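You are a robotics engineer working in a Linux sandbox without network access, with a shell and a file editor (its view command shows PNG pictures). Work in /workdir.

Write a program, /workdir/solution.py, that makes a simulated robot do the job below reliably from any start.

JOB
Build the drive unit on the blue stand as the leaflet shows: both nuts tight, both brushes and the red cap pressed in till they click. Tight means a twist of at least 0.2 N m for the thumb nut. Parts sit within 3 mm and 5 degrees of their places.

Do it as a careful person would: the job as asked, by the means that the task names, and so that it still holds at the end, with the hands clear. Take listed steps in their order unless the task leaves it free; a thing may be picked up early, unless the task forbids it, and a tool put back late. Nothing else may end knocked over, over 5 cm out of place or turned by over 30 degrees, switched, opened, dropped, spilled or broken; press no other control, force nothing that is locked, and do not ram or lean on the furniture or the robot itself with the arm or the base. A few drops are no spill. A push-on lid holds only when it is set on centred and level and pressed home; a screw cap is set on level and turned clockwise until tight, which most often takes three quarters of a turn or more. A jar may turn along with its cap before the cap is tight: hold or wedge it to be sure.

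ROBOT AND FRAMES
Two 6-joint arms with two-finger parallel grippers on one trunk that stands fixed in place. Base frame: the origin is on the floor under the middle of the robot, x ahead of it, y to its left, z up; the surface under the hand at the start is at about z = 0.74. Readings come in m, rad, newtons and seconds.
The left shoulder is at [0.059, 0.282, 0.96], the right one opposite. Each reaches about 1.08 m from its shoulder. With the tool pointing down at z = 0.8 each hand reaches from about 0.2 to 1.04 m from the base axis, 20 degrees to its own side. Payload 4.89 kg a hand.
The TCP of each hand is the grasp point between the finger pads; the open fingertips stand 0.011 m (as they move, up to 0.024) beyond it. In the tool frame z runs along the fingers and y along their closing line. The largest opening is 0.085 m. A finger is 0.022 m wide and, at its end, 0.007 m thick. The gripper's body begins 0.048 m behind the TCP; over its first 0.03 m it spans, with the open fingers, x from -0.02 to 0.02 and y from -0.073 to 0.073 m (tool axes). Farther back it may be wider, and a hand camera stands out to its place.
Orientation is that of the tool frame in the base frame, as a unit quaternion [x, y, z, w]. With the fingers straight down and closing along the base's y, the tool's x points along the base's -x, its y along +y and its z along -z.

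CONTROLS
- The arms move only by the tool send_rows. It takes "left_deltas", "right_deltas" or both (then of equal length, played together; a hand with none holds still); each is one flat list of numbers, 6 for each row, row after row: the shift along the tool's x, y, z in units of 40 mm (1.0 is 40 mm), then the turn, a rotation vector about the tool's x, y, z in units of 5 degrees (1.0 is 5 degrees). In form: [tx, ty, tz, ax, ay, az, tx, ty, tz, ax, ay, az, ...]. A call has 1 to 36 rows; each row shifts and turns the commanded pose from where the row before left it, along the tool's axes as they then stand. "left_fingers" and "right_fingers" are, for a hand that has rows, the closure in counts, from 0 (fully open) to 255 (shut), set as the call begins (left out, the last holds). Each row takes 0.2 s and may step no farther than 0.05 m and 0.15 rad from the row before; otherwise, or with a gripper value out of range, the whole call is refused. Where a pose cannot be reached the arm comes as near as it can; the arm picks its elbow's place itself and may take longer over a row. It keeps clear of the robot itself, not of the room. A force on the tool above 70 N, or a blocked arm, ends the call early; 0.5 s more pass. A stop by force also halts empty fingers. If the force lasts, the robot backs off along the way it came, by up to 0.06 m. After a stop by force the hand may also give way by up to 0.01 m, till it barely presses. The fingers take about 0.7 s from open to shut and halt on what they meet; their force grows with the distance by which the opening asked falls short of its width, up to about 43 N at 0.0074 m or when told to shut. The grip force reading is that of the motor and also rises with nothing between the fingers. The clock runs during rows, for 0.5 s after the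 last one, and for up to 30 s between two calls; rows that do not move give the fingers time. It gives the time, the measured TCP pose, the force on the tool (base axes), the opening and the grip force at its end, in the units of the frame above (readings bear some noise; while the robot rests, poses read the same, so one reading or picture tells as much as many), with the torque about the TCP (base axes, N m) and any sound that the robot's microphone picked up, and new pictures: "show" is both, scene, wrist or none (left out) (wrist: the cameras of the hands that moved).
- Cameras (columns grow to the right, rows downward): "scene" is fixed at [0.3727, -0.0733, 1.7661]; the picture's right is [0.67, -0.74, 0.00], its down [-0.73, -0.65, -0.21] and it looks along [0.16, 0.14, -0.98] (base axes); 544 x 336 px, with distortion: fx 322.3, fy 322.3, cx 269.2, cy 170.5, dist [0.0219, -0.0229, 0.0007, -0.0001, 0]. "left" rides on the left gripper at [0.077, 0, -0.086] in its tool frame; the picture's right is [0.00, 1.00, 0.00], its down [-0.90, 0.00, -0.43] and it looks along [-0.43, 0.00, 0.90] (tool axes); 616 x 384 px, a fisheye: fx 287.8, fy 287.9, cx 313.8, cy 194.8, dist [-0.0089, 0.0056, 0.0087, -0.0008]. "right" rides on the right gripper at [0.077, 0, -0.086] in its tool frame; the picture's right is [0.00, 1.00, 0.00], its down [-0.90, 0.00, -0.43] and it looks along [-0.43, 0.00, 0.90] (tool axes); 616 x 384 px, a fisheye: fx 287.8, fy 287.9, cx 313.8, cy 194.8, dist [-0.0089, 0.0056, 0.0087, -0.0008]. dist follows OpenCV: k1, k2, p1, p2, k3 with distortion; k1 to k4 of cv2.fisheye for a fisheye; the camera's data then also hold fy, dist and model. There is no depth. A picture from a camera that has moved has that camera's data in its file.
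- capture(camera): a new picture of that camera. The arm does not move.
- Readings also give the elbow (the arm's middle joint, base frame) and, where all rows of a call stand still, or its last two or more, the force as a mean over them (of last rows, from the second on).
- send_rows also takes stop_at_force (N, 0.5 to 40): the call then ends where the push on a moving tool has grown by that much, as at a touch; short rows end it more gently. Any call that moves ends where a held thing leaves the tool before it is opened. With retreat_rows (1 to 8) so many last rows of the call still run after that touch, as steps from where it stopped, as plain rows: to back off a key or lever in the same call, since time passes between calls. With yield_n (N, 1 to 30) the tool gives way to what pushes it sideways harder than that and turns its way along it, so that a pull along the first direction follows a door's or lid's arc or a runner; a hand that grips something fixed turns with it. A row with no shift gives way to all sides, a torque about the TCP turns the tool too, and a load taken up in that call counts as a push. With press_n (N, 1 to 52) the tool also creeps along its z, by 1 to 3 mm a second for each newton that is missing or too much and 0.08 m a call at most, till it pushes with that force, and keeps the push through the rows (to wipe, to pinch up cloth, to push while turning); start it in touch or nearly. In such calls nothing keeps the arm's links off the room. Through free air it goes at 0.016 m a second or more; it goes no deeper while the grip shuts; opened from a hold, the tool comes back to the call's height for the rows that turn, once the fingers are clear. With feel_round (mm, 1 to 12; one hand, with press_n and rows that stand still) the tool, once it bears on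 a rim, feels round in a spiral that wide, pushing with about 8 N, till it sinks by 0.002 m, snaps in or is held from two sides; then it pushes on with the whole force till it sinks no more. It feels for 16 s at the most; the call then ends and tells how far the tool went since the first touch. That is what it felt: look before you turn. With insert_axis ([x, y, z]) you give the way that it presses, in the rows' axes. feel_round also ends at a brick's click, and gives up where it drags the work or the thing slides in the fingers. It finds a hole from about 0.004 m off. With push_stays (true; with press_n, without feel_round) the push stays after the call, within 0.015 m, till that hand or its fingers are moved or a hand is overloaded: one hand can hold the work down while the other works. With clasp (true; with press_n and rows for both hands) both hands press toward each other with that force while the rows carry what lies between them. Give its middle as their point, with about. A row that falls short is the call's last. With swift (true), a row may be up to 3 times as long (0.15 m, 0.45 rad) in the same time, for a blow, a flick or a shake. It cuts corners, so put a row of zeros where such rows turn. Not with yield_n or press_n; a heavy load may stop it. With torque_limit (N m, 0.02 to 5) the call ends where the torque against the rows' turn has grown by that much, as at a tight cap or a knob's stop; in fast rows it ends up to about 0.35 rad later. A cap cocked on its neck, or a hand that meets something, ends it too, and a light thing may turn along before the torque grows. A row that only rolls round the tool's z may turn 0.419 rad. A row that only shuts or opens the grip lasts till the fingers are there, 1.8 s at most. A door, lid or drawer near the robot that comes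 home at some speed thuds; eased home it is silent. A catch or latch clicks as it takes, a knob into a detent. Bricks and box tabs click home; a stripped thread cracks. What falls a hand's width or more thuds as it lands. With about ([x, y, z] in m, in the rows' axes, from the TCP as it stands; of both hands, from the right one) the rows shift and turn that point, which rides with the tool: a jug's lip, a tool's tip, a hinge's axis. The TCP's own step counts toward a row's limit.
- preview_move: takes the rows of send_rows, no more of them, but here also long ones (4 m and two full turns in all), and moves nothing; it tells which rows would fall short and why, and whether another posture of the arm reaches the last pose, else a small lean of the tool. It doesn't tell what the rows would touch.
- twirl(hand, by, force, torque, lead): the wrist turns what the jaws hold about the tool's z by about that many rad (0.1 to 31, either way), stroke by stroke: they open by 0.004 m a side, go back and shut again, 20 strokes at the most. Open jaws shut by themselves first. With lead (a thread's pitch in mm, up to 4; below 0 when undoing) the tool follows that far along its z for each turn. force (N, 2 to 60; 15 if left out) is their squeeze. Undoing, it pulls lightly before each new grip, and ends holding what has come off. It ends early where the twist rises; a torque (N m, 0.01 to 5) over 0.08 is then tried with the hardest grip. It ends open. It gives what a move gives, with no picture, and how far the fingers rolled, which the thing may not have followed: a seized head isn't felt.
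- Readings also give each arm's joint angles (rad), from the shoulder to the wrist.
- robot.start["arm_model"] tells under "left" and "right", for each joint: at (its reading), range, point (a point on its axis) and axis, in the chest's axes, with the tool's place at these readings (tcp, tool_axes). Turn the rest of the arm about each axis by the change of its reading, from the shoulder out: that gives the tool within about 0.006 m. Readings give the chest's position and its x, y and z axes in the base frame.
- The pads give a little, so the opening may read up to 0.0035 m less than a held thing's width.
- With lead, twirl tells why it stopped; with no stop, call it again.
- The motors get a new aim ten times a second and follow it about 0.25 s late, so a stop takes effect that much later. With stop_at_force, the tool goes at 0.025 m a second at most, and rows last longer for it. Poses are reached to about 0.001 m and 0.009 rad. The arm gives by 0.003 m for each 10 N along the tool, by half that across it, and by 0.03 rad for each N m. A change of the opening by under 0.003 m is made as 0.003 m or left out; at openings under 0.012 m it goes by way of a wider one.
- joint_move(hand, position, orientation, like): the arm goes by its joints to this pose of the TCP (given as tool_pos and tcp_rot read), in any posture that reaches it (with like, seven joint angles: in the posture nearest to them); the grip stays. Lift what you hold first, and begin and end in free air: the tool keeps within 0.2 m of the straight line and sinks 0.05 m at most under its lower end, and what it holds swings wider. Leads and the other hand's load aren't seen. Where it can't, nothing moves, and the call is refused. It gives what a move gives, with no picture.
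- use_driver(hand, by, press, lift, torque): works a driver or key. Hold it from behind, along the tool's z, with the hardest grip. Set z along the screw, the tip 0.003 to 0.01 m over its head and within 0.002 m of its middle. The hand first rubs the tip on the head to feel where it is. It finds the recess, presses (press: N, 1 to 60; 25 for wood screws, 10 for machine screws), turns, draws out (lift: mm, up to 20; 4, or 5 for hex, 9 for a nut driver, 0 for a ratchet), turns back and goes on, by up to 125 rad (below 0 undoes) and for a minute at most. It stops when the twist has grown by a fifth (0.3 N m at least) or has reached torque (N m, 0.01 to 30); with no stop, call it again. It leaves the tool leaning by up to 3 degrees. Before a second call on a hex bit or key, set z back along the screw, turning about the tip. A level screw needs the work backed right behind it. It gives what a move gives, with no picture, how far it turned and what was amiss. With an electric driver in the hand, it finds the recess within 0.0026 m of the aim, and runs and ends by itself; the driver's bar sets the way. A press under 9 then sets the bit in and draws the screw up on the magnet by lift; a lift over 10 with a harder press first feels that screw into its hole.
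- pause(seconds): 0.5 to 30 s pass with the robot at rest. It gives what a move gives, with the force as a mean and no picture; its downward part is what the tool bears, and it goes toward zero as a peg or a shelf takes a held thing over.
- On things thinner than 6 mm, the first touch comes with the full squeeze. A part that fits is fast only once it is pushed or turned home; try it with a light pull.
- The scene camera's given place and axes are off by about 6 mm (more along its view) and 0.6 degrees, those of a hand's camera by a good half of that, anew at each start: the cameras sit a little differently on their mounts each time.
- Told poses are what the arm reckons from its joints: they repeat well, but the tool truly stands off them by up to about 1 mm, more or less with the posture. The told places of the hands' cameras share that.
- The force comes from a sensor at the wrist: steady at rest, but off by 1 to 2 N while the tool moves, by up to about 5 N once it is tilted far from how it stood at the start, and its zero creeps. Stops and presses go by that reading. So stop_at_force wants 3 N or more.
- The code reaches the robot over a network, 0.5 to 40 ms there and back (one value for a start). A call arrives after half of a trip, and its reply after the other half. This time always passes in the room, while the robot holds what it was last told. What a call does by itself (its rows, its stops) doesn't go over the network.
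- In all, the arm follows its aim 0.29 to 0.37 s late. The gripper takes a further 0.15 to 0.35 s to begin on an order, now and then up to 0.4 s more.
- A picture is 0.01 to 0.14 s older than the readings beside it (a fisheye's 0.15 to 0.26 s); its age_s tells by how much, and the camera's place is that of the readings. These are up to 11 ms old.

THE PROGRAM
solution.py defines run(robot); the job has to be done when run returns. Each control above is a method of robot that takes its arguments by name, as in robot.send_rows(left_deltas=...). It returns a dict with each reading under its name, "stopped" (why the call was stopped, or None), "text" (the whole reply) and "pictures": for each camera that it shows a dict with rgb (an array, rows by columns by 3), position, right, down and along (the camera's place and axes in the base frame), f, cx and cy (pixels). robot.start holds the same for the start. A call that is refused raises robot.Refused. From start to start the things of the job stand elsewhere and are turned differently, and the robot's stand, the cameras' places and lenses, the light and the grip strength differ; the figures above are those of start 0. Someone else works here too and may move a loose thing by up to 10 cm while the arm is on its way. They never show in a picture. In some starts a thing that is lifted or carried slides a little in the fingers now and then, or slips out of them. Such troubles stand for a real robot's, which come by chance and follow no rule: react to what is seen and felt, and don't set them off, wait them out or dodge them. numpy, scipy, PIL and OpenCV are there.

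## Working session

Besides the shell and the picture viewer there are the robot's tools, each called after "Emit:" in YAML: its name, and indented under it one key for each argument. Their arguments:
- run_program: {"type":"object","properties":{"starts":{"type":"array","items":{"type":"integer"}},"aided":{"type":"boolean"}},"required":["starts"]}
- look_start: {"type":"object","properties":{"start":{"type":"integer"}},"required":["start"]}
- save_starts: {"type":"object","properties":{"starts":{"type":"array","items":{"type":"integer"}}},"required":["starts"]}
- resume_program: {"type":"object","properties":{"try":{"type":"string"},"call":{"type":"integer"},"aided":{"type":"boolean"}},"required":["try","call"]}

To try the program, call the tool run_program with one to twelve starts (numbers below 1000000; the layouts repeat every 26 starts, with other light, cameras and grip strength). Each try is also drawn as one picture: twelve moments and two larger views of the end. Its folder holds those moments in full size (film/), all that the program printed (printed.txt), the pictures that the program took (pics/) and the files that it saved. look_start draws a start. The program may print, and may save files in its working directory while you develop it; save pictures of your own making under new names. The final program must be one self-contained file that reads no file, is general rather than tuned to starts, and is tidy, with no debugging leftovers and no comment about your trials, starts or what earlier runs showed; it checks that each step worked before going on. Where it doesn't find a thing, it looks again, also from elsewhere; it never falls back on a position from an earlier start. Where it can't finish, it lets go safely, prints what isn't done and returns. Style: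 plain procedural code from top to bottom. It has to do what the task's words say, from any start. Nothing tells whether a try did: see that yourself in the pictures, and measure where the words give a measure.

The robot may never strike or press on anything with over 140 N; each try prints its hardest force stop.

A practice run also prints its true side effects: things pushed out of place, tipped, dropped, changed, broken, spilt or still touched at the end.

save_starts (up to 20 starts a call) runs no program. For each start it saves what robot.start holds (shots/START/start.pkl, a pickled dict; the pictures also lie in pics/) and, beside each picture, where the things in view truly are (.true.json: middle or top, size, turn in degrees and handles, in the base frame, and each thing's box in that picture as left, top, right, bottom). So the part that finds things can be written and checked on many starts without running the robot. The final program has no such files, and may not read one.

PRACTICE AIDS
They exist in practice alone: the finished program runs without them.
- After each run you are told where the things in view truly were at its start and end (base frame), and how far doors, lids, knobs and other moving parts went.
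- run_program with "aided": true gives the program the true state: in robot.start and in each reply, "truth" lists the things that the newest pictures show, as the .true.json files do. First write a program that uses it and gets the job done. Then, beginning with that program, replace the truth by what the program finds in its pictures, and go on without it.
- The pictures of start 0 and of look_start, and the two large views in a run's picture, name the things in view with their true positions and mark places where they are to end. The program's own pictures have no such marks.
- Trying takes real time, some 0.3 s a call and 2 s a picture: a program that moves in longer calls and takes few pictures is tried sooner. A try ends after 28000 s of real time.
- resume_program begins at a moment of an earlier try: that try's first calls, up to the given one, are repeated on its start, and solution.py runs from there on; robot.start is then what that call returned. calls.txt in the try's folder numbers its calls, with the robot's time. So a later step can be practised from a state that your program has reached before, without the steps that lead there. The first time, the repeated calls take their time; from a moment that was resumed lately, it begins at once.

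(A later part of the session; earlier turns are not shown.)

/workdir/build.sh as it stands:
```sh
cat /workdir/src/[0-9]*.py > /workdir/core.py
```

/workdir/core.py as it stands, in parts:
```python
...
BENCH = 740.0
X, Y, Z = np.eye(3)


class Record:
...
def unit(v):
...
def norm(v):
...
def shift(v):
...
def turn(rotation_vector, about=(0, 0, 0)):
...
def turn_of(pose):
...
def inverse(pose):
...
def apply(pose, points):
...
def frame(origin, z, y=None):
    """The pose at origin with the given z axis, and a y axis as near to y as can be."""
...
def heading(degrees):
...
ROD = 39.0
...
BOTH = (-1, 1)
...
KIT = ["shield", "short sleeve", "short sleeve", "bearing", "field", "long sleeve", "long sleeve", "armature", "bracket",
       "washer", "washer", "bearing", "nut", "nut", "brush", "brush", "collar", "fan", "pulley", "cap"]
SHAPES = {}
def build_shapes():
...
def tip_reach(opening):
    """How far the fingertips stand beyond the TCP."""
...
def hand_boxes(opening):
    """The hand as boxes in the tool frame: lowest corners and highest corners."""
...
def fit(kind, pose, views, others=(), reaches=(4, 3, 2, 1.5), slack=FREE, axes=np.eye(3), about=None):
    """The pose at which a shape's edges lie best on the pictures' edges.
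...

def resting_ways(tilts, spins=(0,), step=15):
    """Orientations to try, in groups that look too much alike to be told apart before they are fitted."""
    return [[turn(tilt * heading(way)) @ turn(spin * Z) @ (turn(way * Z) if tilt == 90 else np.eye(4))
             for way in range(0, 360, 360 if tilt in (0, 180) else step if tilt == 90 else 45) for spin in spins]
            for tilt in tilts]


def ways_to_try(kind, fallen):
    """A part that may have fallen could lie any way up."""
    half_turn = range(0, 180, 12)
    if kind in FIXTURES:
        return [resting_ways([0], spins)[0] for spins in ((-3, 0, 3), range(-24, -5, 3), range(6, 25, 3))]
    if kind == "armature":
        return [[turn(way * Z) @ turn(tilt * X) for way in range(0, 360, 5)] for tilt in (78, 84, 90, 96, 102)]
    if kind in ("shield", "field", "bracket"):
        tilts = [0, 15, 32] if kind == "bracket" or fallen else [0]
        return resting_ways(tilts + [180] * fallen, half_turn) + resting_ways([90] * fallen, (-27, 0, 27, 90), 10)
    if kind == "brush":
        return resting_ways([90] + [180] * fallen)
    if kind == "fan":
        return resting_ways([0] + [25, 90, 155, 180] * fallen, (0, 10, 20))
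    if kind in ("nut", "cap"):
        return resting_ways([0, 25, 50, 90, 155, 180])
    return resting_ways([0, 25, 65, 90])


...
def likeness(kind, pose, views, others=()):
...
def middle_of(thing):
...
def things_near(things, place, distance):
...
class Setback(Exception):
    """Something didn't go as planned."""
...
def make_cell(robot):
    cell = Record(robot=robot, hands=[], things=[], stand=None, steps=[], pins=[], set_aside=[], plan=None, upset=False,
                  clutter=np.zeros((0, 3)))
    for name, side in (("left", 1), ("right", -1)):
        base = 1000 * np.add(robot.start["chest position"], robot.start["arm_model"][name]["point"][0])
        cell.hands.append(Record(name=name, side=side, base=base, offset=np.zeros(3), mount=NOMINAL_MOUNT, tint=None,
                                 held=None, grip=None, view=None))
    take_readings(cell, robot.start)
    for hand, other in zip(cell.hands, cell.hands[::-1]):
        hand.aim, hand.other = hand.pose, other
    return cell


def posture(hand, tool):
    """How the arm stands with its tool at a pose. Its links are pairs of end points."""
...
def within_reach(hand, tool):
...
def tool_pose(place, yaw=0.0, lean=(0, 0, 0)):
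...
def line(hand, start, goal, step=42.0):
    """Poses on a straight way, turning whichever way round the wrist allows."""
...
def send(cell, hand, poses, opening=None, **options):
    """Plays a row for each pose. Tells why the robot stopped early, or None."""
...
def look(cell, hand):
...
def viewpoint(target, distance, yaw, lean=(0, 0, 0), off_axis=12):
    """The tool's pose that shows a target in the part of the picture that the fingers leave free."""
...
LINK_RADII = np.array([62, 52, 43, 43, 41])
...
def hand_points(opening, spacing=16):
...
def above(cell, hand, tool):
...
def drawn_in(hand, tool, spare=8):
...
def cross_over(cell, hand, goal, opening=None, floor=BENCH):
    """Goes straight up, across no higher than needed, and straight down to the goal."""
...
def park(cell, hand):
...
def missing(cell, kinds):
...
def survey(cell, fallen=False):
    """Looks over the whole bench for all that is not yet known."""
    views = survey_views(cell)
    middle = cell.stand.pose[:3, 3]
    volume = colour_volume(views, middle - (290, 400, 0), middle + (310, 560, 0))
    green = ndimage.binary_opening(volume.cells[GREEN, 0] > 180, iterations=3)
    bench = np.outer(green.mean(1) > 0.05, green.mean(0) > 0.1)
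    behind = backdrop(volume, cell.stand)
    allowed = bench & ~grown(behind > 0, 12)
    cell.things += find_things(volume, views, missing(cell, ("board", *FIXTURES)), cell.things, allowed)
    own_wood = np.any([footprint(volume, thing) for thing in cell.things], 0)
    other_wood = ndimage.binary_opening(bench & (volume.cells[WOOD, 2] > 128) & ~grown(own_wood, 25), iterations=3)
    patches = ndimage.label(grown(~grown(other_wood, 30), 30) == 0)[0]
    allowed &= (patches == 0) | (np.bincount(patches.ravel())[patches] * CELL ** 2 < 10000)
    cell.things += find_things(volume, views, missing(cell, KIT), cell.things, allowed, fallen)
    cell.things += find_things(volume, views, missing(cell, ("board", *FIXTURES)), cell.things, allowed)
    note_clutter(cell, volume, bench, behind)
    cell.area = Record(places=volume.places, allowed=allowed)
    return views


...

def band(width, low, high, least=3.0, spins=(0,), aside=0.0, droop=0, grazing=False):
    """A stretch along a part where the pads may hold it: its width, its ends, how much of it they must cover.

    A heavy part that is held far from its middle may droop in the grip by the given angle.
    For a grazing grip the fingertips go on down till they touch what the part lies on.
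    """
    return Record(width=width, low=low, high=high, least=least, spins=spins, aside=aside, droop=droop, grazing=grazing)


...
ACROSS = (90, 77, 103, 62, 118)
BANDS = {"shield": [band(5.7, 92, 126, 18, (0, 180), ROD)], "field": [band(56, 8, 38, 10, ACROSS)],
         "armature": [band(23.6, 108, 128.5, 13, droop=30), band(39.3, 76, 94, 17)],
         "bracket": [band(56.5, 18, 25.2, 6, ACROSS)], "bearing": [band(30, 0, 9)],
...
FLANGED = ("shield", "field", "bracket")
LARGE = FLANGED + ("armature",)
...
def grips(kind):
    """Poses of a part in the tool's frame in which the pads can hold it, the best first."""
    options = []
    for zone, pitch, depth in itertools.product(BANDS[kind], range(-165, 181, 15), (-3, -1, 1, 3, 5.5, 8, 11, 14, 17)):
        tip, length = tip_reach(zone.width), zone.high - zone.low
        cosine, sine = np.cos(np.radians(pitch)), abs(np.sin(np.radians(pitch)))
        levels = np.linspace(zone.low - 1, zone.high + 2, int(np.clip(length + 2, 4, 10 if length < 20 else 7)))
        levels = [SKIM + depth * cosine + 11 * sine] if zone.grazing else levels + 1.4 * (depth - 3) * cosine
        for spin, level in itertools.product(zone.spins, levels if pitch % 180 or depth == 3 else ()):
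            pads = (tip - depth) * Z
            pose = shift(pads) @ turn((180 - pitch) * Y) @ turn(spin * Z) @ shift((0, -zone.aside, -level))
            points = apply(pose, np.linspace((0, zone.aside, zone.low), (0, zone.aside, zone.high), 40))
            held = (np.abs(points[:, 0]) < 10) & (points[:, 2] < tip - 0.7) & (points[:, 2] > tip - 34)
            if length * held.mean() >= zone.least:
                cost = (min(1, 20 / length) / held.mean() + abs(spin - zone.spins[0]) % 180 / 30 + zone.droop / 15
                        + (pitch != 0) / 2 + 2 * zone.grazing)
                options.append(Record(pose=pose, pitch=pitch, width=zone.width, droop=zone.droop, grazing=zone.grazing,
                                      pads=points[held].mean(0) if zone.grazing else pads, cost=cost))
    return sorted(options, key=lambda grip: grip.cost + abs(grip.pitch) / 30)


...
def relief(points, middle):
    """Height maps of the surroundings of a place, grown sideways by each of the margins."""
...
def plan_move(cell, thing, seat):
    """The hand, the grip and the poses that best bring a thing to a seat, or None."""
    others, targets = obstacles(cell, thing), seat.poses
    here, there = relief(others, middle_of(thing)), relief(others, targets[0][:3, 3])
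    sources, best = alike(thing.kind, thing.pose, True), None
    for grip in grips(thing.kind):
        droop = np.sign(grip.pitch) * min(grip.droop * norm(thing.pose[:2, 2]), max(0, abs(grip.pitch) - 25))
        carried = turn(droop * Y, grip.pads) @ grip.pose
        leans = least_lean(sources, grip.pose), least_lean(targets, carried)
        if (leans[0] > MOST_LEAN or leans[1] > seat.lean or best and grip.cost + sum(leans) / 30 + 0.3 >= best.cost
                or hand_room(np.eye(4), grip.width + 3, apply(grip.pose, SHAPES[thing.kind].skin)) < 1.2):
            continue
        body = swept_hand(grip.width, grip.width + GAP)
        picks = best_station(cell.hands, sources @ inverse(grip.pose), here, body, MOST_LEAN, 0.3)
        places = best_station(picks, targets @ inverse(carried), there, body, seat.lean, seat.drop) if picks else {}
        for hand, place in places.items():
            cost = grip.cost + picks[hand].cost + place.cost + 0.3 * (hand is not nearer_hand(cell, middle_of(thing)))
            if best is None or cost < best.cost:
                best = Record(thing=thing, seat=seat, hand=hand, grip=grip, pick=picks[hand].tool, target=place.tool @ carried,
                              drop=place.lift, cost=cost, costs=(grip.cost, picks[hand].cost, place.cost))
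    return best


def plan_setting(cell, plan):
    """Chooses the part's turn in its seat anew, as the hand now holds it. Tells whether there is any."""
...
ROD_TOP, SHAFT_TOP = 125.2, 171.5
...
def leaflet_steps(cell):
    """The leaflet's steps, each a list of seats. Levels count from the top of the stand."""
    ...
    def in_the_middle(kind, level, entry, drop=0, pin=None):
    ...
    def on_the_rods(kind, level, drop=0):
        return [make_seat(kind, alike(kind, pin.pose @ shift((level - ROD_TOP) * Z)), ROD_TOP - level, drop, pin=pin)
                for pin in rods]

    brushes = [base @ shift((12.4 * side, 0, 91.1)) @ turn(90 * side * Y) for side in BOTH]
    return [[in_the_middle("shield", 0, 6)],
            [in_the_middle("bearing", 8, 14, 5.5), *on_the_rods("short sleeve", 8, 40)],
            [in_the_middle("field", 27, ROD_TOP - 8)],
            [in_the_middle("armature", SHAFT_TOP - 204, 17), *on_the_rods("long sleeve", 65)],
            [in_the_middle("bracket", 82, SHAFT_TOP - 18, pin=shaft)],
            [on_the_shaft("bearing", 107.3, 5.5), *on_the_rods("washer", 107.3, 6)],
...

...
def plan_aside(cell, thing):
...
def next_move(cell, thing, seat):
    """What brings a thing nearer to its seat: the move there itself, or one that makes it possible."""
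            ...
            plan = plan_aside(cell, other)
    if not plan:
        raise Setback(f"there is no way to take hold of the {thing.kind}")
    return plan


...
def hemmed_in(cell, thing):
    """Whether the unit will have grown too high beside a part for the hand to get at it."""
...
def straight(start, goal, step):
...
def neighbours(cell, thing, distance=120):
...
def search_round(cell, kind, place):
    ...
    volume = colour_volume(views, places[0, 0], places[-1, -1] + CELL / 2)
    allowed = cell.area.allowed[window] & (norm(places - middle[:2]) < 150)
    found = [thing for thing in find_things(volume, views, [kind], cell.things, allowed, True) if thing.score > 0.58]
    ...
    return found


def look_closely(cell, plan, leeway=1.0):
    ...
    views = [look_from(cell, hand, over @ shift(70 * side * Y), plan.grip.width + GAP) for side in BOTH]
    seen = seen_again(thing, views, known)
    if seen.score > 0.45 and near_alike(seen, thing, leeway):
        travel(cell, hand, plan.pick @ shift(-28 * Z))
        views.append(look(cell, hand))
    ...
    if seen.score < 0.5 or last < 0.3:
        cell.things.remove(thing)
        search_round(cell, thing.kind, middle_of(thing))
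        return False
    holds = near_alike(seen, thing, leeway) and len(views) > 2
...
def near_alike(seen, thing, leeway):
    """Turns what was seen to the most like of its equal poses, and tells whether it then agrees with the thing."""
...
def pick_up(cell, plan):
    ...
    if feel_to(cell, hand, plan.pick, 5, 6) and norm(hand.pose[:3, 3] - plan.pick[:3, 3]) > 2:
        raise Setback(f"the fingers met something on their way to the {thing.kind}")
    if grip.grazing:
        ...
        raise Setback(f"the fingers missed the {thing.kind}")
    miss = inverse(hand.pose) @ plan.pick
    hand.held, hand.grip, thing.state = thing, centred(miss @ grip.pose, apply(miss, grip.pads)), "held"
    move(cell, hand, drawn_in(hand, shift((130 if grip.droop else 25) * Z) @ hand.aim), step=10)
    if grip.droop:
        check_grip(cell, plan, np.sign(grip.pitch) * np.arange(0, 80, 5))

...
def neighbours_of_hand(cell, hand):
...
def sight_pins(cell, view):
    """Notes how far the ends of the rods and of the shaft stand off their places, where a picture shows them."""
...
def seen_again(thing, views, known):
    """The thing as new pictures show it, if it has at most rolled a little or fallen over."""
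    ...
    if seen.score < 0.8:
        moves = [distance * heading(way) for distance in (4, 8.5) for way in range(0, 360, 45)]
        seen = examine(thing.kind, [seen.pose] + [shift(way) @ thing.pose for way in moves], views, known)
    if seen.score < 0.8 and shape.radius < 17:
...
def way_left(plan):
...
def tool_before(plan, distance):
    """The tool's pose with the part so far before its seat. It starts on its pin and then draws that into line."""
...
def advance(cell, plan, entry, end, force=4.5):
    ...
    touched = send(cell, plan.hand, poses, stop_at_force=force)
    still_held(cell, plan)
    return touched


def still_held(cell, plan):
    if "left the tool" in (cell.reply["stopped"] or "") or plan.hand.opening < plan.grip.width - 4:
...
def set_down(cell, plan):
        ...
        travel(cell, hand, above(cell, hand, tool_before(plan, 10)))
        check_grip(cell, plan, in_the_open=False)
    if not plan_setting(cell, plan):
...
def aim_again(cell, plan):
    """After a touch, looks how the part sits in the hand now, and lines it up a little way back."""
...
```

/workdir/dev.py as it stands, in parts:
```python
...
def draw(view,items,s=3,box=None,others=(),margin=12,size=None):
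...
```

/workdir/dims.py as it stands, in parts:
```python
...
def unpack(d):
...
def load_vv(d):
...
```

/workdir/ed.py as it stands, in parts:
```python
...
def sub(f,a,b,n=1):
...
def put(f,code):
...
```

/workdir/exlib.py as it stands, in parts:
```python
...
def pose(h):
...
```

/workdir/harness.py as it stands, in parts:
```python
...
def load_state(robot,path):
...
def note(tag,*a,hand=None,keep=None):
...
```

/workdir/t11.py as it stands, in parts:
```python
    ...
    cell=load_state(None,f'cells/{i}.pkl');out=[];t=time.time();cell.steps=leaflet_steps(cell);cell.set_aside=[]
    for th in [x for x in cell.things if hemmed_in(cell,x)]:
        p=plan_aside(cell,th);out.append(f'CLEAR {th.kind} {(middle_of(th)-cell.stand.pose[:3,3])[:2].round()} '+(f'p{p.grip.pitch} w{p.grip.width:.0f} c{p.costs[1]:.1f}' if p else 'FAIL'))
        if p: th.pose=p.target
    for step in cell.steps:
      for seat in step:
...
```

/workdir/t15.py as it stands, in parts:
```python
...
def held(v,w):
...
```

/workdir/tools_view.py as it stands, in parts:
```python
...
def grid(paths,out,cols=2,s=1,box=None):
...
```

```bash
cd /workdir; cp -r src /tmp/src_ctx7; cat > e.py <<'E'
from ed import *
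put(80,'''
def likely_slips(plan, tool, height_known):
    """Ways in which the held part may have moved between the pads, and the slack to fit it with.

    The camera can't tell a slide down from a shift aside. A slide is taken as the likelier, unless a touch rules it out.
    """
    kind, axis, pads = plan.thing.kind, plan.hand.grip[:3, 2], apply(tool, plan.grip.pads)
    if plan.grip.droop:
        swings = np.degrees(np.arctan2(axis[0], -axis[2])) - np.sign(plan.grip.pitch) * np.arange(16, 90, 4)
        return [shift(aside * tool[:3, 0]) @ turn(swing * tool[:3, 1], pads)
                for swing in (0, *swings) for aside in (-4, 0, 4)], (4, 0.4, 4)
    turns = [swing * Y for swing in (0, -5, 5, -11, 11, -18, 18)]
    turns += [(0, swing, spin) for swing in (-2, 2) for spin in (-10, -5, 5, 10) if kind in FLANGED]
    aside = 3 * unit(np.cross(tool[:3, 1], Z))
    slides = [aside, -aside] if height_known else [3 * Z, -3 * Z, -6 * Z, -10 * Z]
    slack = (2, 0.4, 0.05) if height_known else (0.6, 0.4, 1) if kind in LARGE else (0.15, 0.4, 0.6)
    return [turn(tool[:3, :3] @ way, pads) for way in turns] + [shift(slide) for slide in slides], slack


def seen_grip(cell, plan, views, height_known):
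    """How the held part sits in the tool's frame, how far it has moved there, and whether it shows clearly."""
    kind, grip, tool = plan.thing.kind, plan.hand.grip, views[0].tool
    shape, pads = SHAPES[kind], apply(tool, plan.grip.pads)
    views = [Record(**{**vars(view), "pose": views[0].pose, "tool": tool}) for view in views]
    others, axes = neighbours_of_hand(cell, plan.hand), frame(pads, Z, tool[:3, 1])[:3, :3]
    slips, slack = likely_slips(plan, tool, height_known)
    poses = [fit(kind, slip @ tool @ grip, views, others, (6, 4, 3, 2, 1.5), (*slack, 0.7, 5, 3), axes, apply(slip, pads))
             for slip in slips]
    if not height_known:
        poses.append(fit(kind, tool @ grip, views, others, (3, 2, 1.5), (0.2, 0.4, 0.02, 0.1, 0.1, 0.3), axes, pads))
    moves = [norm(apply(pose, shape.corners) - apply(tool @ grip, shape.corners)).max() for pose in poses]
    scores = [likeness(kind, pose, views, others) - 0.05 * np.clip(moved - 1, 0, 1) for pose, moved in zip(poses, moves)]
    scores[-1] += 0.02
    best = np.argmax(scores)
    note("inhand", apply(inverse(tool) @ poses[best], shape.middle) - apply(grip, shape.middle), turn_of(inverse(tool) @ poses[best] @ inverse(grip)), best - len(poses), scores[best], scores[-1], keep=(kind, views[0], poses[best]))
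    return (inverse(tool) @ poses[best], moves[best], True) if scores[best] > 0.27 else (grip, 0, False)


def check_grip(cell, plan, in_the_open=True, height_known=False):
    """Looks how the part sits in the hand; if it seems to have moved, again before another background."""
    hand, here = plan.hand, plan.hand.aim
    hand.view = look(cell, hand)
    grip, moved, clear = seen_grip(cell, plan, [hand.view], height_known)
    if in_the_open and (moved > 2 or not clear):
        cross_over(cell, hand, above(cell, hand, drawn_in(hand, shift((-30, 65 * hand.side, 10)) @ here)))
        grip, moved, _ = seen_grip(cell, plan, [hand.view] * clear + [look(cell, hand)], height_known)
        cross_over(cell, hand, shift(moved * Z) @ here)
    hand.grip, plan.thing.pose = grip, hand.view.tool @ grip
    sight_pins(cell, hand.view)
    return moved


def worth_searching(cell, places):
    """False where a part has twice seemed to be and a close look has shown none."""
    return sum((norm(places - mirage[:2]) < 10 for mirage in cell.mirages), np.zeros(places.shape[:2])) < 2


def neighbours_nudged(cell, plan, views):
    """Notes anew where the things beside the grasp are, if any has been nudged, and tells whether so."""
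    nudged = False
    for other in things_near(neighbours(cell, plan.thing), plan.pick[:3, 3], 30):
        known = [thing for thing in cell.things if thing is not other]
        score = likeness(other.kind, other.pose, views, neighbours(cell, other)) if other.state == "loose" else 1
        if score < 0.55:
            seen = seen_again(other, views, known)
            note("neighbour", other.kind, score, seen.score, middle_of(seen) - middle_of(other))
            if seen.score > max(0.55, score + 0.16):
                other.pose, nudged = seen.pose, True
    return nudged


def snagged(cell, plan):
    """Where the fingers are stopped a second time, something is taken to lie under their tips."""
    hand = plan.hand
    tips = apply(hand.pose, [(x, side * (hand.opening / 2 + 3), tip_reach(hand.opening)) for x in (-8, 0, 8) for side in BOTH])
    if norm(cell.last_stop - hand.pose[:3, 3]) < 20:
        cell.snags = np.vstack([cell.snags, tips])
    cell.last_stop = hand.pose[:3, 3]
    send(cell, hand, straight(hand.aim, plan.pick @ shift(-22 * Z), 8))
    return Setback(f"the fingers met something on their way to the {plan.thing.kind}")
''')
sub(80,'''        raise Setback(f"the fingers met something on their way to the {thing.kind}")''','''        raise snagged(cell, plan)''')
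sub(80,'''        check_grip(cell, plan, np.sign(grip.pitch) * np.arange(0, 80, 5))''','''        check_grip(cell, plan, in_the_open=False)''')
sub(80,'''    miss = inverse(hand.pose) @ plan.pick
''','''    miss, cell.snags = inverse(hand.pose) @ plan.pick, NO_POINTS
''')
sub(80,'''    allowed = cell.area.allowed[window] & (norm(places - middle[:2]) < 150)''','''    allowed = cell.area.allowed[window] & (norm(places - middle[:2]) < 170) & worth_searching(cell, places)''')
sub(80,'''    seen = seen_again(thing, views, known)
    if seen.score > 0.45 and near_alike(seen, thing, leeway):
''','''    seen = seen_again(thing, views, known)
    if seen.score > 0.45 and near_alike(seen, thing, leeway) and not neighbours_nudged(cell, plan, views):
''')
sub(80,'''        cell.things.remove(thing)
        search_round''','''        cell.things.remove(thing)
        cell.mirages.append(middle_of(thing))
        search_round''')
sub(80,'''        moves = [distance * heading(way) for distance in (4, 8.5) for way in range(0, 360, 45)]
''','''        distances = (4, 8.5, 14, 20) if shape.radius > 35 and seen.score < 0.6 else (4, 8.5)
        moves = [distance * heading(way + 4 * distance) for distance in distances for way in range(0, 360, 45)]
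''')
sub(10,'''X, Y, Z = np.eye(3)
''','''X, Y, Z = np.eye(3)
NO_POINTS = np.zeros((0, 3))
''')
sub(60,'''set_aside=[], plan=None, upset=False,
                  clutter=np.zeros((0, 3)))''','''set_aside=[], plan=None,
                  clutter=NO_POINTS, snags=NO_POINTS, last_stop=np.zeros(3), mirages=[])''')
sub(75,'''    here, there = relief(others, middle_of(thing)), relief(others, targets[0][:3, 3])''','''    here, there = relief(np.vstack([others, cell.snags]), middle_of(thing)), relief(others, targets[0][:3, 3])''')
sub(78,'''    if not plan:
        raise Setback''','''    if not plan:
        cell.snags = NO_POINTS
        raise Setback''')
sub(78,'''            [in_the_middle("armature", SHAFT_TOP - 204, 17), *on_the_rods("long sleeve", 65)],
''','''            [in_the_middle("armature", SHAFT_TOP - 204, 17)],
            on_the_rods("long sleeve", 65),
''')
sub(85,'''            still_held(cell, plan)
            aim_again(cell, plan)
''','''            still_held(cell, plan)
            if way_left(plan) <= home:
                return abs(way_left(plan)) < 2.5
            aim_again(cell, plan)
''')
# bands
sub(75,'''def band(width, low, high, least=3.0, spins=(0,), aside=0.0, droop=0, grazing=False):''','''def band(width, low, high, least=3.0, spins=(0,), aside=0.0, droop=0, grazing=False, pitches=(0, 180)):''')
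sub(75,'''spins=spins, aside=aside, droop=droop, grazing=grazing)''','''spins=spins, aside=aside, droop=droop, grazing=grazing,
                  pitches=pitches)''')
sub(75,'''    A heavy part that''','''    Its pitches are the least and the greatest angle between the fingers and the part's axis.
    A heavy part that''')
sub(75,'''BANDS = {"shield": [band(5.7, 92, 126, 18, (0, 180), ROD)], "field": [band(56, 8, 38, 10, ACROSS)],
         "armature": [band(23.6, 108, 128.5, 13, droop=30), band(39.3, 76, 94, 17)],''','''BANDS = {"shield": [band(5.7, 92, 126, 18, (0, 180), ROD, pitches=(0, 30)), band(5.7, 14, 46, 18, (0, 180), ROD, pitches=(45, 135))],
         "field": [band(56, 8, 38, 10, ACROSS)],
         "armature": [band(23.6, 108, 128.5, 13, droop=30, pitches=(0, 75)), band(39.3, 76, 94, 17)],''')
sub(75,'''            if length * held.mean() >= zone.least:''','''            if length * held.mean() >= zone.least and zone.pitches[0] <= abs(pitch) <= zone.pitches[1]:''')
put(45,'''
def resting_ways(tilts, spins=(0,), step=15):
    """Orientations to try, in groups that look too much alike to be told apart before they are fitted."""
    return [[turn(way * Z) @ turn(tilt * X) @ turn(spin * Z) for way in range(0, 360, step) for spin in spins] if 75 < tilt < 110 else
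            [turn(tilt * heading(way)) @ turn(spin * Z) for way in range(0, 360, 45 if tilt % 180 else 360) for spin in spins]
            for tilt in tilts]
''')
sub(45,'''        return [[turn(way * Z) @ turn(tilt * X) for way in range(0, 360, 5)] for tilt in (78, 84, 90, 96, 102)]
''','''        return resting_ways([78, 84, 90, 96, 102], step=5)
    if kind == "shield" and fallen:
        return resting_ways([0, 15], half_turn) + resting_ways([90, 96, 102], (90,), 5)
''')
sub(45,'''(-27, 0, 27, 90), 10)''','''(60, 90, 120), 10)''')
sub(70,'''missing(cell, KIT), cell.things, allowed, fallen)''','''missing(cell, KIT), cell.things, allowed & worth_searching(cell, volume.places), fallen)''')
E
python3 e.py; sh build.sh; cat > t19.py <<'E'
# replay armature in-hand fits from logs: dir, index, nominal pitch
from dims import *
import sys
build_shapes();core.note=lambda *a,**k:None
base=load_state(None,'s20_78.pkl');base.things=[]
ims=[]
for d,ns,pitch in (('028_start30',(27,29,30,32,34),-75),('028_start30',(51,53,55),-75),('028_start30',(62,64,65,67),-75),('028_start30',(75,76,77),-75),('028_start45',(26,28),-75),('027_start45',(37,39,41,43),60),('027_start45',(52,54,56),60),('027_start34',(27,28,29),75),('027_start38',(30,31,32),-75),('028_start44',(29,31,32),-75),('027_start39',(26,27,28),-75)):
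    VV=load_vv(d);g=[g for g in grips('armature') if g.pitch==pitch and g.droop][0]
    hand=base.hands[0];hand.grip=g.pose;plan=Record(thing=Record(kind='armature'),hand=hand,grip=g)
    st=load_state(None,sorted(glob.glob(f'runs/{d}/state_*.pkl'),key=lambda s:int(s.split('_')[-1][:-4]))[-1])
    base.things=[t for t in st.things if t.state=='fixed' and t.kind in('stand','shield','field','short sleeve')]
    for n in ns:
        v=unpack(VV[n][2]);hand.pose=v.tool;t=time.time();G,mv,cl=seen_grip(base,plan,[v],False);hand.grip=G
        print(d,n,f"comm {apply(G,(0,0,118)).round(1)} tip {G[:3,3].round(1)} ang {np.degrees(np.arctan2(G[0,2],-G[2,2])):.1f} moved {mv:.1f} s{likeness('armature',v.tool@G,[v]):.2f} {time.time()-t:.1f}s")
        if n==ns[0]: ims.append(draw(v,[('armature',v.tool@G)],size=400,margin=22))
grid(ims[:8],'view/a.png',cols=4)
E
python3 t19.py
```

```text
028_start30 27 comm [ 4.2  0.2 10.9] tip [ 63.6   0.4 112.9] ang -30.2 moved 85.6 s0.50 2.0s
028_start30 29 comm [ 9.4  0.6 12.2] tip [ 53.8  -0.1 121.6] ang -22.1 moved 16.9 s0.52 2.0s
028_start30 30 comm [ 9.4  0.7 12.2] tip [ 53.8  -0.1 121.6] ang -22.1 moved 0.1 s0.52 1.6s
028_start30 32 comm [ 9.5  0.6 12.2] tip [ 53.8  -0.3 121.6] ang -22.1 moved 0.1 s0.52 2.2s
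028_start30 34 comm [ 9.5  0.6 12.2] tip [ 53.8  -0.2 121.6] ang -22.1 moved 0.1 s0.51 2.7s
028_start30 51 comm [ 3.7  0.6 11.7] tip [ 63.9   0.5 113.3] ang -30.6 moved 85.7 s0.50 2.2s
028_start30 53 comm [ 9.5  0.9 11.3] tip [ 54.2   0.5 120.5] ang -22.3 moved 18.1 s0.50 2.1s
028_start30 55 comm [16.5  0.4 11.2] tip [ 39.9   1.4 126.8] ang -11.5 moved 23.2 s0.54 2.4s
028_start30 62 comm [ 2.7  0.6 11.8] tip [ 61.6   0.5 114.1] ang -29.9 moved 87.6 s0.51 1.7s
028_start30 64 comm [ 8.9  0.9 11.6] tip [ 51.2   0.5 121.8] ang -21.0 moved 19.4 s0.50 2.0s
028_start30 65 comm [ 8.9  0.9 11.6] tip [ 51.2   0.5 121.8] ang -21.0 moved 0.0 s0.50 1.9s
028_start30 67 comm [15.1  0.5 11.3] tip [ 38.8   1.6 126.9] ang -11.6 moved 20.3 s0.51 2.5s
028_start30 75 comm [ 2.4  0.3 16.2] tip [115.9   1.6  48.5] ang -74.1 moved 5.9 s0.71 1.8s
028_start30 76 comm [ 2.4  0.5 16.2] tip [115.9   1.8  48.6] ang -74.1 moved 0.2 s0.46 2.2s
028_start30 77 comm [ 2.3  0.6 16.7] tip [115.8   1.3  49. ] ang -74.1 moved 0.8 s0.31 2.1s
028_start45 26 comm [ 3.8  0.1 11.1] tip [ 65.2  -0.  112. ] ang -31.3 moved 83.9 s0.53 1.7s
028_start45 28 comm [ 8.   0.1 14.5] tip [ 55.6  -0.6 122.5] ang -23.8 moved 14.5 s0.62 2.0s
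027_start45 37 comm [-2.6  0.2 17.3] tip [-37.5   0.1 130. ] ang 17.2 moved 84.9 s0.68 2.0s
027_start45 39 comm [-2.5  0.3 17.3] tip [-37.5   0.2 130. ] ang 17.2 moved 0.1 s0.67 2.0s
027_start45 41 comm [-2.5  0.3 17.4] tip [-37.4   0.3 130.1] ang 17.2 moved 0.1 s0.59 2.1s
027_start45 43 comm [-2.4  0.3 17.4] tip [-37.4   0.3 130.1] ang 17.2 moved 0.0 s0.62 1.9s
027_start45 52 comm [ 0.2  0.3 16.9] tip [-33.5   0.3 130. ] ang 16.6 moved 88.0 s0.61 1.9s
027_start45 54 comm [ 0.   0.3 17. ] tip [-33.    0.1 130.3] ang 16.3 moved 0.6 s0.68 2.1s
027_start45 56 comm [ 0.   0.3 17. ] tip [-33.    0.1 130.3] ang 16.3 moved 0.0 s0.63 2.0s
027_start34 27 comm [ 0.2  0.2 12.8] tip [-113.7   -0.3   43.3] ang 75.0 moved 0.5 s0.56 2.1s
027_start34 28 comm [-2.2  0.1 14.6] tip [-115.7   -0.7   47. ] ang 74.1 moved 4.2 s0.59 2.0s
027_start34 29 comm [-2.2  0.  14.6] tip [-115.7   -0.7   47. ] ang 74.1 moved 0.1 s0.63 2.2s
027_start38 30 comm [ 2.3  0.1 17.7] tip [116.6  -0.1  46.9] ang -75.7 moved 6.4 s0.74 1.9s
027_start38 31 comm [ 2.3  0.2 17.8] tip [116.6  -0.1  47. ] ang -75.7 moved 0.0 s0.43 2.1s
027_start38 32 comm [ 2.3  0.3 17.8] tip [116.6   0.   47. ] ang -75.7 moved 0.2 s0.34 2.4s
028_start44 29 comm [ 2.9  0.3 15.7] tip [116.3   1.6  48. ] ang -74.1 moved 5.7 s0.71 2.0s
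028_start44 31 comm [ 2.9  0.4 15.7] tip [116.3   1.6  48. ] ang -74.1 moved 0.1 s0.49 2.1s
028_start44 32 comm [ 2.9  0.5 15.7] tip [116.3   1.8  48. ] ang -74.1 moved 0.2 s0.50 2.3s
027_start39 26 comm [ 2.9 -0.1 16.2] tip [116.8  -1.6  46.9] ang -74.9 moved 5.0 s0.73 1.9s
027_start39 27 comm [ 2.9 -0.  16.2] tip [116.8  -1.5  46.9] ang -74.9 moved 0.1 s0.51 2.1s
027_start39 28 comm [ 2.9 -0.1 16.1] tip [116.7  -1.   47.4] ang -74.6 moved 0.8 s0.53 2.2s
```

View /workdir/view/a.png

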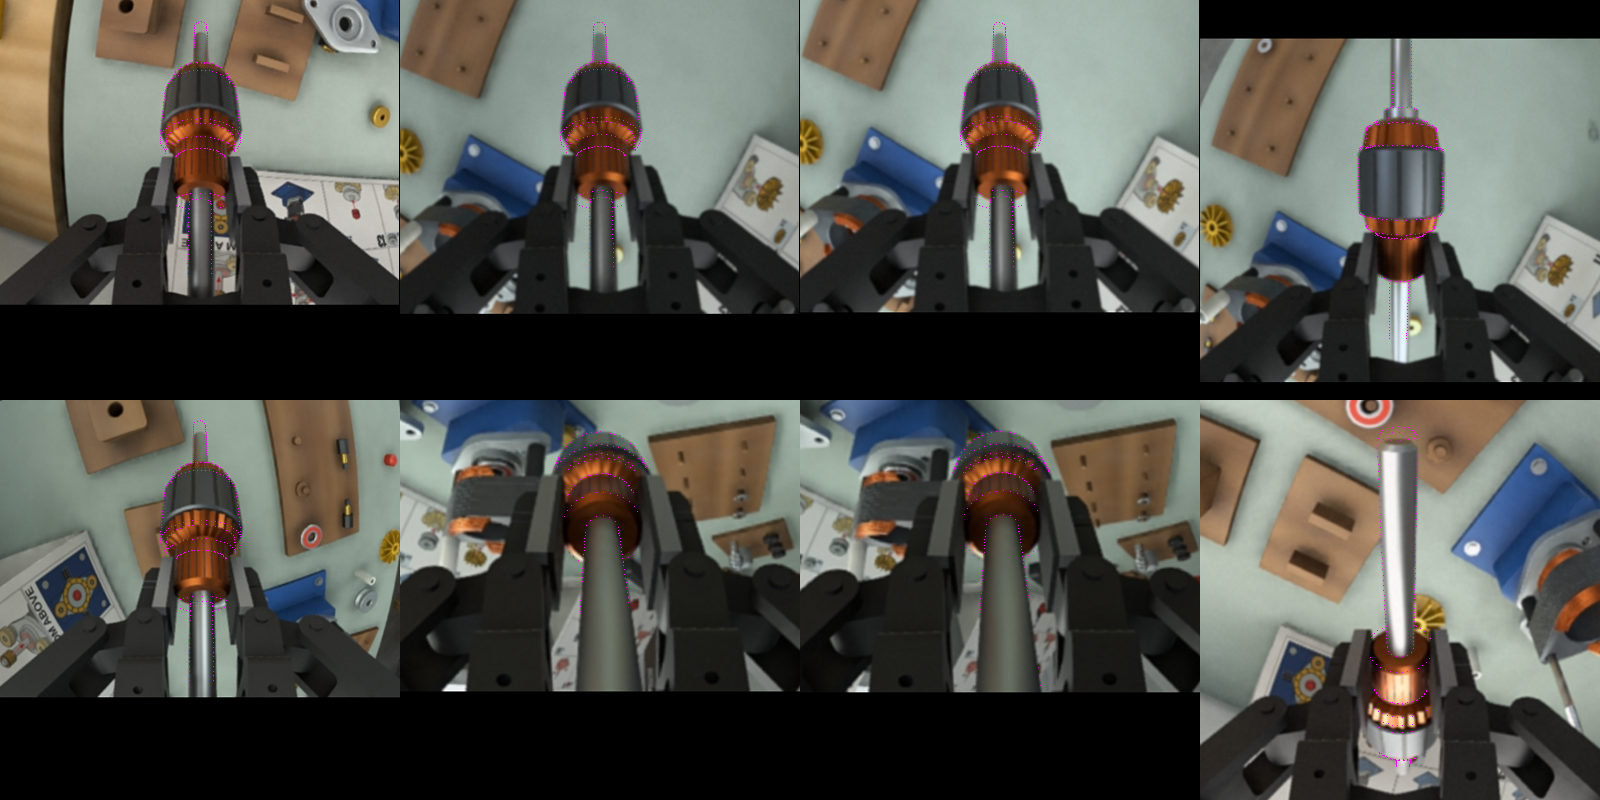

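```bash
cd /workdir; cat > e.py <<'E'
from ed import *
put(65,'''
def room_between(hand, tool):
    """How near the two arms come with this hand's tool at a pose."""
    arms = []
    for one, pose in ((hand, tool), (hand.other, hand.other.pose)):
        links, body = posture(one, pose).links, apply(pose, hand_points(85, 40))
        axes = np.linspace(links[:, 0], links[:, 1], 12).reshape(-1, 3)
        arms.append((np.vstack([axes, body]), np.r_[np.tile(LINK_RADII, 12), np.zeros(len(body))]))
    (points, radii), (other_points, other_radii) = arms
    return np.min(norm(points[:, None] - other_points) - radii[:, None] - other_radii)
''')
put(80,'''
def views_from_the_side(cell, hand):
    """A picture of the held part by the other hand's camera, if that hand has room to come near."""
    other, middle = hand.other, apply(hand.pose @ hand.grip, SHAPES[hand.held.kind].middle)
    for yaw in sorted(hand.side * np.arange(15, 150, 15), key=lambda yaw: -abs(heading(yaw) @ hand.pose[:3, 1])):
        tool = above(cell, other, viewpoint(middle, 300, yaw, 30 * np.cross(heading(yaw), Z), off_axis=33))
        if within_reach(other, tool) and min(room_between(other, pose) for pose in line(other, other.aim, tool)) > 45:
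            cross_over(cell, other, tool, 85, BENCH + 180)
            view = look(cell, other)
            view.tool, view.fingers = hand.view.tool, np.stack(hand_boxes(hand.opening), 1)
            park(cell, other)
            return [view]
    return []


def view_against_other_ground(cell, hand):
    """A picture of the held part from a little aside, posed as if the hand had stayed where it is."""
    cross_over(cell, hand, above(cell, hand, drawn_in(hand, shift((-30, 65 * hand.side, 10)) @ hand.aim)))
    view = look(cell, hand)
    view.tool, view.pose = hand.view.tool, hand.view.pose
    return view


def check_grip(cell, plan, in_the_open=True, height_known=False):
    """Looks how the part sits in the hand, and takes a second picture if it seems to have moved or may have drooped."""
    hand, here = plan.hand, plan.hand.aim
    hand.view = look(cell, hand)
    grip, moved, clear = seen_grip(cell, plan, [hand.view], height_known)
    doubtful = moved > 2 or not clear
    if plan.grip.droop and (in_the_open or doubtful):
        grip, moved, _ = seen_grip(cell, plan, [hand.view] + views_from_the_side(cell, hand))
    elif in_the_open and doubtful:
        grip, moved, _ = seen_grip(cell, plan, [hand.view] * clear + [view_against_other_ground(cell, hand)])
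        cross_over(cell, hand, shift(moved * Z) @ here)
    hand.grip, plan.thing.pose = grip, hand.view.tool @ grip
    sight_pins(cell, hand.view)
    return moved
''')
sub(80,'''    views = [Record(**{**vars(view), "pose": views[0].pose, "tool": tool}) for view in views]
''','')
sub(80,'def seen_grip(cell, plan, views, height_known):','def seen_grip(cell, plan, views, height_known=False):')
sub(80,'keep=(kind, views[0], poses[best]))\n    return (inv','keep=(kind, views[-1], poses[best]))\n    return (inv')
sub(80,'''        check_grip(cell, plan, in_the_open=False)
''','''        hand.grip = seen_grip(cell, plan, [look(cell, hand)])[0]
''')
sub(80,'''        return [shift(aside * tool[:3, 0]) @ turn(swing * tool[:3, 1], pads)
                for swing in (0, *swings) for aside in (-4, 0, 4)], (4, 0.4, 4)''','''        return [shift(tool[:3, :3] @ slide) @ turn(swing * tool[:3, 1], pads)
                for swing in (0, *swings) for slide in (0 * X, -5 * X, 5 * X, 4 * Z)], (4, 0.4, 4)''')
sub(80,'''    turns = [swing * Y for swing in (0, -5, 5, -11, 11, -18, 18)]''','''    turns = [swing * Y for swing in (0, -5, 5, -11, 11, -18, 18)]''')
sub(80,'''    return (inverse(tool) @ poses[best], moves[best], True) if''','''    return (inverse(tool) @ poses[best], moves[best], True) if''')
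E
python3 e.py; sed -i "s/g=\[g for g in grips('armature') if g.pitch==pitch and g.droop\]\[0\]/g=min([g for g in grips('armature') if g.pitch==pitch and g.droop],key=lambda g:g.cost+abs(apply(g.pose,(0,0,118))[2]-16))/" t19.py; python3 t19.py | cut -c1-120; cat > t20.py <<'E'
from dims import *
build_shapes();core.note=lambda *a,**k:None
for i in (0,2,3,7,9,12,13,14,17,19,23):
    cell=load_state(None,f'cells/{i}.pkl');cell.steps=leaflet_steps(cell);cell.set_aside=[];cell.snags=NO_POINTS
    for seat in sum(cell.steps[:3],[]):
        t=[t for t in cell.things if t.kind==seat.kind and t.state=='loose'][0];t.pose=seat.poses[0];t.state='fixed'
    seat=cell.steps[3][0];th=[t for t in cell.things if t.kind=='armature'][0];out=f'{i} '
    for k in range(3):
        p=next_move(cell,th,seat);out+=f"{p.thing.kind[:3]} {p.hand.name[0]} p{p.grip.pitch} w{p.grip.width:.0f} c{p.costs[1]:.1f}/{p.costs[2]:.1f}; "
        if p.seat is seat: break
        p.thing.pose=p.target
    h=p.hand;h.held=th;th.state='held';h.opening=23.6;o=h.other;o.held=None;o.aim=o.pose=tool_pose(o.base+(330,110*o.side,70))
    for droop in (0,1):
        h.aim=h.pose=p.pick;h.grip=shift((-4*np.sign(p.grip.pitch)*droop,0,0))@turn(droop*(p.grip.pitch-np.sign(p.grip.pitch)*22)*Y,p.grip.pads)@p.grip.pose
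        if not plan_setting(cell,p): out+='NOSET ';continue
        h.aim=h.pose=above(cell,h,tool_before(p,seat.entry+10));middle=apply(h.pose@h.grip,SHAPES['armature'].middle)
        for yaw in sorted(h.side*np.arange(15,150,15),key=lambda yaw:-abs(heading(yaw)@h.pose[:3,1])):
            tool=above(cell,o,viewpoint(middle,300,yaw,30*np.cross(heading(yaw),Z),off_axis=33));r=min(room_between(o,q) for q in line(o,o.aim,tool))
            if within_reach(o,tool) and r>45: out+=f"| z{h.pose[:3,2].round(1)} yaw{yaw} sq{abs(heading(yaw)@h.pose[:3,1]):.2f} room{r:.0f} roll{posture(o,tool).roll:.0f}";break
        else: out+='| NOVIEW'
    print(out,flush=True)
E
python3 t20.py
```

```text
028_start30 27 comm [ 8.6  0.3 13.5] tip [ 54.2  -0.2 122.3] ang -22.8 moved 96.0 s0.60 2.7s
028_start30 29 comm [ 8.9  0.7 13. ] tip [ 54.2  -0.2 121.9] ang -22.6 moved 1.2 s0.53 1.9s
028_start30 30 comm [ 8.9  0.7 13. ] tip [ 54.2  -0.2 121.9] ang -22.6 moved 0.0 s0.53 2.0s
028_start30 32 comm [ 8.9  0.6 13. ] tip [ 54.2  -0.4 121.9] ang -22.6 moved 0.2 s0.53 3.0s
028_start30 34 comm [ 9.   0.6 12.9] tip [ 54.2  -0.3 121.9] ang -22.6 moved 0.1 s0.50 3.2s
028_start30 51 comm [ 8.6  0.6 13.8] tip [ 54.2   0.2 122.6] ang -22.8 moved 96.2 s0.61 2.7s
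028_start30 53 comm [ 8.6  0.9 13.8] tip [ 54.2   0.4 122.6] ang -22.8 moved 0.3 s0.47 2.8s
028_start30 55 comm [ 8.6  0.9 13.8] tip [ 54.3   0.4 122.6] ang -22.8 moved 0.1 s0.42 3.2s
028_start30 62 comm [ 7.8  0.6 14. ] tip [ 51.5   0.2 123.6] ang -21.7 moved 98.6 s0.61 2.8s
028_start30 64 comm [ 7.8  0.8 14. ] tip [ 51.5   0.4 123.6] ang -21.7 moved 0.3 s0.48 2.6s
028_start30 65 comm [ 7.8  0.9 14. ] tip [ 51.5   0.5 123.6] ang -21.7 moved 0.1 s0.48 2.7s
028_start30 67 comm [14.7  0.6 12.3] tip [ 38.7   1.9 127.9] ang -11.7 moved 22.3 s0.51 3.1s
028_start30 75 comm [ 2.3  0.3 16.4] tip [115.9   1.6  48.5] ang -74.2 moved 4.4 s0.71 2.8s
028_start30 76 comm [ 2.3  0.5 16.5] tip [115.9   1.8  48.6] ang -74.2 moved 0.2 s0.46 2.8s
028_start30 77 comm [ 2.2  0.6 17.1] tip [115.8   1.3  48.8] ang -74.4 moved 1.0 s0.31 3.1s
028_start45 26 comm [ 7.4 -0.1 15.9] tip [ 55.8  -0.5 123.5] ang -24.2 moved 96.0 s0.68 2.6s
028_start45 28 comm [ 7.4 -0.  15.9] tip [ 55.8  -0.6 123.5] ang -24.2 moved 0.1 s0.63 2.9s
027_start45 37 comm [-3.   0.2 17.9] tip [-37.4   0.1 130.8] ang 16.9 moved 85.5 s0.67 2.7s
027_start45 39 comm [-3.   0.3 17.9] tip [-37.3   0.3 130.8] ang 16.9 moved 0.2 s0.64 2.6s
027_start45 41 comm [-3.   0.4 17.9] tip [-37.3   0.4 130.8] ang 16.9 moved 0.1 s0.58 2.8s
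027_start45 43 comm [-2.9  0.4 17.9] tip [-37.2   0.4 130.8] ang 16.9 moved 0.1 s0.60 2.8s
027_start45 52 comm [-0.9  0.3 19. ] tip [-34.2   0.3 132.2] ang 16.4 moved 88.9 s0.63 2.6s
027_start45 54 comm [-0.9  0.3 19. ] tip [-34.2   0.4 132.2] ang 16.4 moved 0.1 s0.67 2.5s
027_start45 56 comm [-0.9  0.4 19. ] tip [-34.2   0.4 132.2] ang 16.4 moved 0.0 s0.64 2.9s
027_start34 27 comm [-4.2  0.2 17.6] tip [-121.8   -0.2   26.5] ang 85.7 moved 21.7 s0.64 2.7s
027_start34 28 comm [-2.5  0.1 15.2] tip [-116.3   -0.5   46.5] ang 74.6 moved 20.8 s0.59 2.8s
027_start34 29 comm [-2.5  0.1 15.2] tip [-116.3   -0.5   46.5] ang 74.6 moved 0.0 s0.62 3.0s
027_start38 30 comm [ 2.3  0.2 17.8] tip [116.6  -0.1  46.9] ang -75.8 moved 4.8 s0.74 2.6s
027_start38 31 comm [ 2.3  0.2 17.8] tip [116.6  -0.1  46.9] ang -75.8 moved 0.0 s0.43 2.8s
027_start38 32 comm [ 2.3  0.2 17.8] tip [116.6  -0.1  46.9] ang -75.8 moved 0.1 s0.34 3.1s
028_start44 29 comm [ 2.9  0.3 15.9] tip [116.6   1.6  47.4] ang -74.5 moved 4.5 s0.71 2.8s
028_start44 31 comm [ 2.9  0.4 15.9] tip [116.6   1.6  47.4] ang -74.5 moved 0.0 s0.50 2.9s
028_start44 32 comm [ 2.9  0.5 16. ] tip [116.6   1.7  47.4] ang -74.5 moved 0.2 s0.50 3.1s
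027_start39 26 comm [ 2.7 -0.3 16.4] tip [116.6   0.2  47.5] ang -74.7 moved 4.3 s0.72 2.4s
027_start39 27 comm [ 2.7 -0.2 16.4] tip [116.6   0.3  47.5] ang -74.7 moved 0.0 s0.54 2.8s
027_start39 28 comm [ 2.7 -0.3 16.4] tip [116.6   0.2  47.5] ang -74.7 moved 0.1 s0.53 3.3s
0 arm l p-75 w24 c0.5/2.2; | NOVIEW| z[ 0.4  0.1 -0.9] yaw105 sq1.00 room65 roll-94
2 arm r p-105 w39 c0.7/1.0; arm l p-75 w24 c0.5/2.2; | NOVIEW| z[ 0.4 -0.1 -0.9] yaw75 sq1.00 room65 roll-64
3 arm r p-75 w24 c2.7/2.2; | z[ 0.2  1.  -0.3] yaw-15 sq1.00 room85 roll-11| z[ 0.4 -0.1 -0.9] yaw-105 sq1.00 room72 roll111
7 arm l p-75 w24 c0.5/2.1; | z[ 1.   0.  -0.3] yaw90 sq1.00 room80 roll-74| z[ 0.4 -0.1 -0.9] yaw75 sq1.00 room72 roll-54
9 arm l p-75 w24 c0.5/2.2; | z[ 1.  -0.  -0.3] yaw90 sq1.00 room80 roll-89| z[ 0.4  0.1 -0.9] yaw105 sq1.00 room72 roll-105Traceback (most recent call last):
  File "/workdir/t20.py", line 9, in <module>
    p=next_move(cell,th,seat);out+=f"{p.thing.kind[:3]} {p.hand.name[0]} p{p.grip.pitch} w{p.grip.width:.0f} c{p.costs[1]:.1f}/{p.costs[2]:.1f}; "
  File "/workdir/core.py", line 1470, in next_move
    raise Setback(f"there is no way to take hold of the {thing.kind}")
core.Setback: there is no way to take hold of the armature
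```

```bash
cd /workdir; python3 - <<'E'
from ed import *
sub('t20.py',"    for seat in sum(cell.steps[:3],[]):","""    for th in [x for x in cell.things if hemmed_in(cell,x)]:
        p=plan_aside(cell,th);print('CLEAR',th.kind,bool(p),end=' ')
        if p: th.pose=p.target
    for seat in sum(cell.steps[:3],[]):""")
sub('t20.py',"else: out+='| NOVIEW'","else: out+=f'| NOVIEW z{h.pose[:3,2].round(1)} y{h.pose[1,3]:.0f} r{r:.0f}'")
sub('t20.py',"(0,2,3,7,9,12,13,14,17,19,23)","(0,2,12,13,14,16,17,19,23)")
E
python3 t20.py
```

```text
0 arm l p-75 w24 c0.5/2.2; | NOVIEW z[ 0.   1.  -0.3] y85 r-39| z[ 0.4  0.1 -0.9] yaw105 sq1.00 room65 roll-94
2 arm r p-105 w39 c0.7/1.0; arm l p-75 w24 c0.5/2.2; | NOVIEW z[ 0.2  1.  -0.3] y36 r-40| z[ 0.4 -0.1 -0.9] yaw75 sq1.00 room65 roll-64
CLEAR armature True 12 arm l p-75 w24 c0.5/2.2; | z[ 1.  -0.  -0.3] yaw90 sq1.00 room81 roll-83| z[ 0.4 -0.  -0.9] yaw90 sq1.00 room69 roll-83
CLEAR armature True 13 arm l p75 w24 c0.5/2.1; | NOVIEW z[ 0.2  1.  -0.3] y33 r-39| z[-0.4 -0.  -0.9] yaw90 sq1.00 room69 roll-84
14 bra r p0 w56 c0.1/0.0; arm r p-75 w24 c0.6/2.2; | NOVIEW z[ 0.2 -1.  -0.3] y16 r-42| z[ 0.4 -0.1 -0.9] yaw-105 sq1.00 room72 roll105
16 arm l p-75 w24 c1.4/2.1; | z[ 0.2 -1.  -0.3] yaw15 sq1.00 room86 roll6| z[ 0.4 -0.1 -0.9] yaw75 sq1.00 room65 roll-77
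17 arm r p-90 w39 c0.1/0.1; arm l p-75 w24 c0.6/2.2; | z[ 0.3 -0.9 -0.3] yaw15 sq1.00 room74 roll25| z[ 0.4 -0.1 -0.9] yaw75 sq1.00 room66 roll-58
CLEAR nut True 19 arm r p-75 w24 c7.3/2.2; | z[ 0.2  1.  -0.3] yaw-15 sq1.00 room86 roll-10| z[ 0.4 -0.1 -0.9] yaw-105 sq1.00 room72 roll111
23 bra l p0 w56 c1.4/0.0; arm l p75 w24 c0.6/2.2; | NOVIEW z[-0.2  1.  -0.3] y134 r-39| z[-0.4  0.1 -0.9] yaw75 sq1.00 room65 roll-54
```

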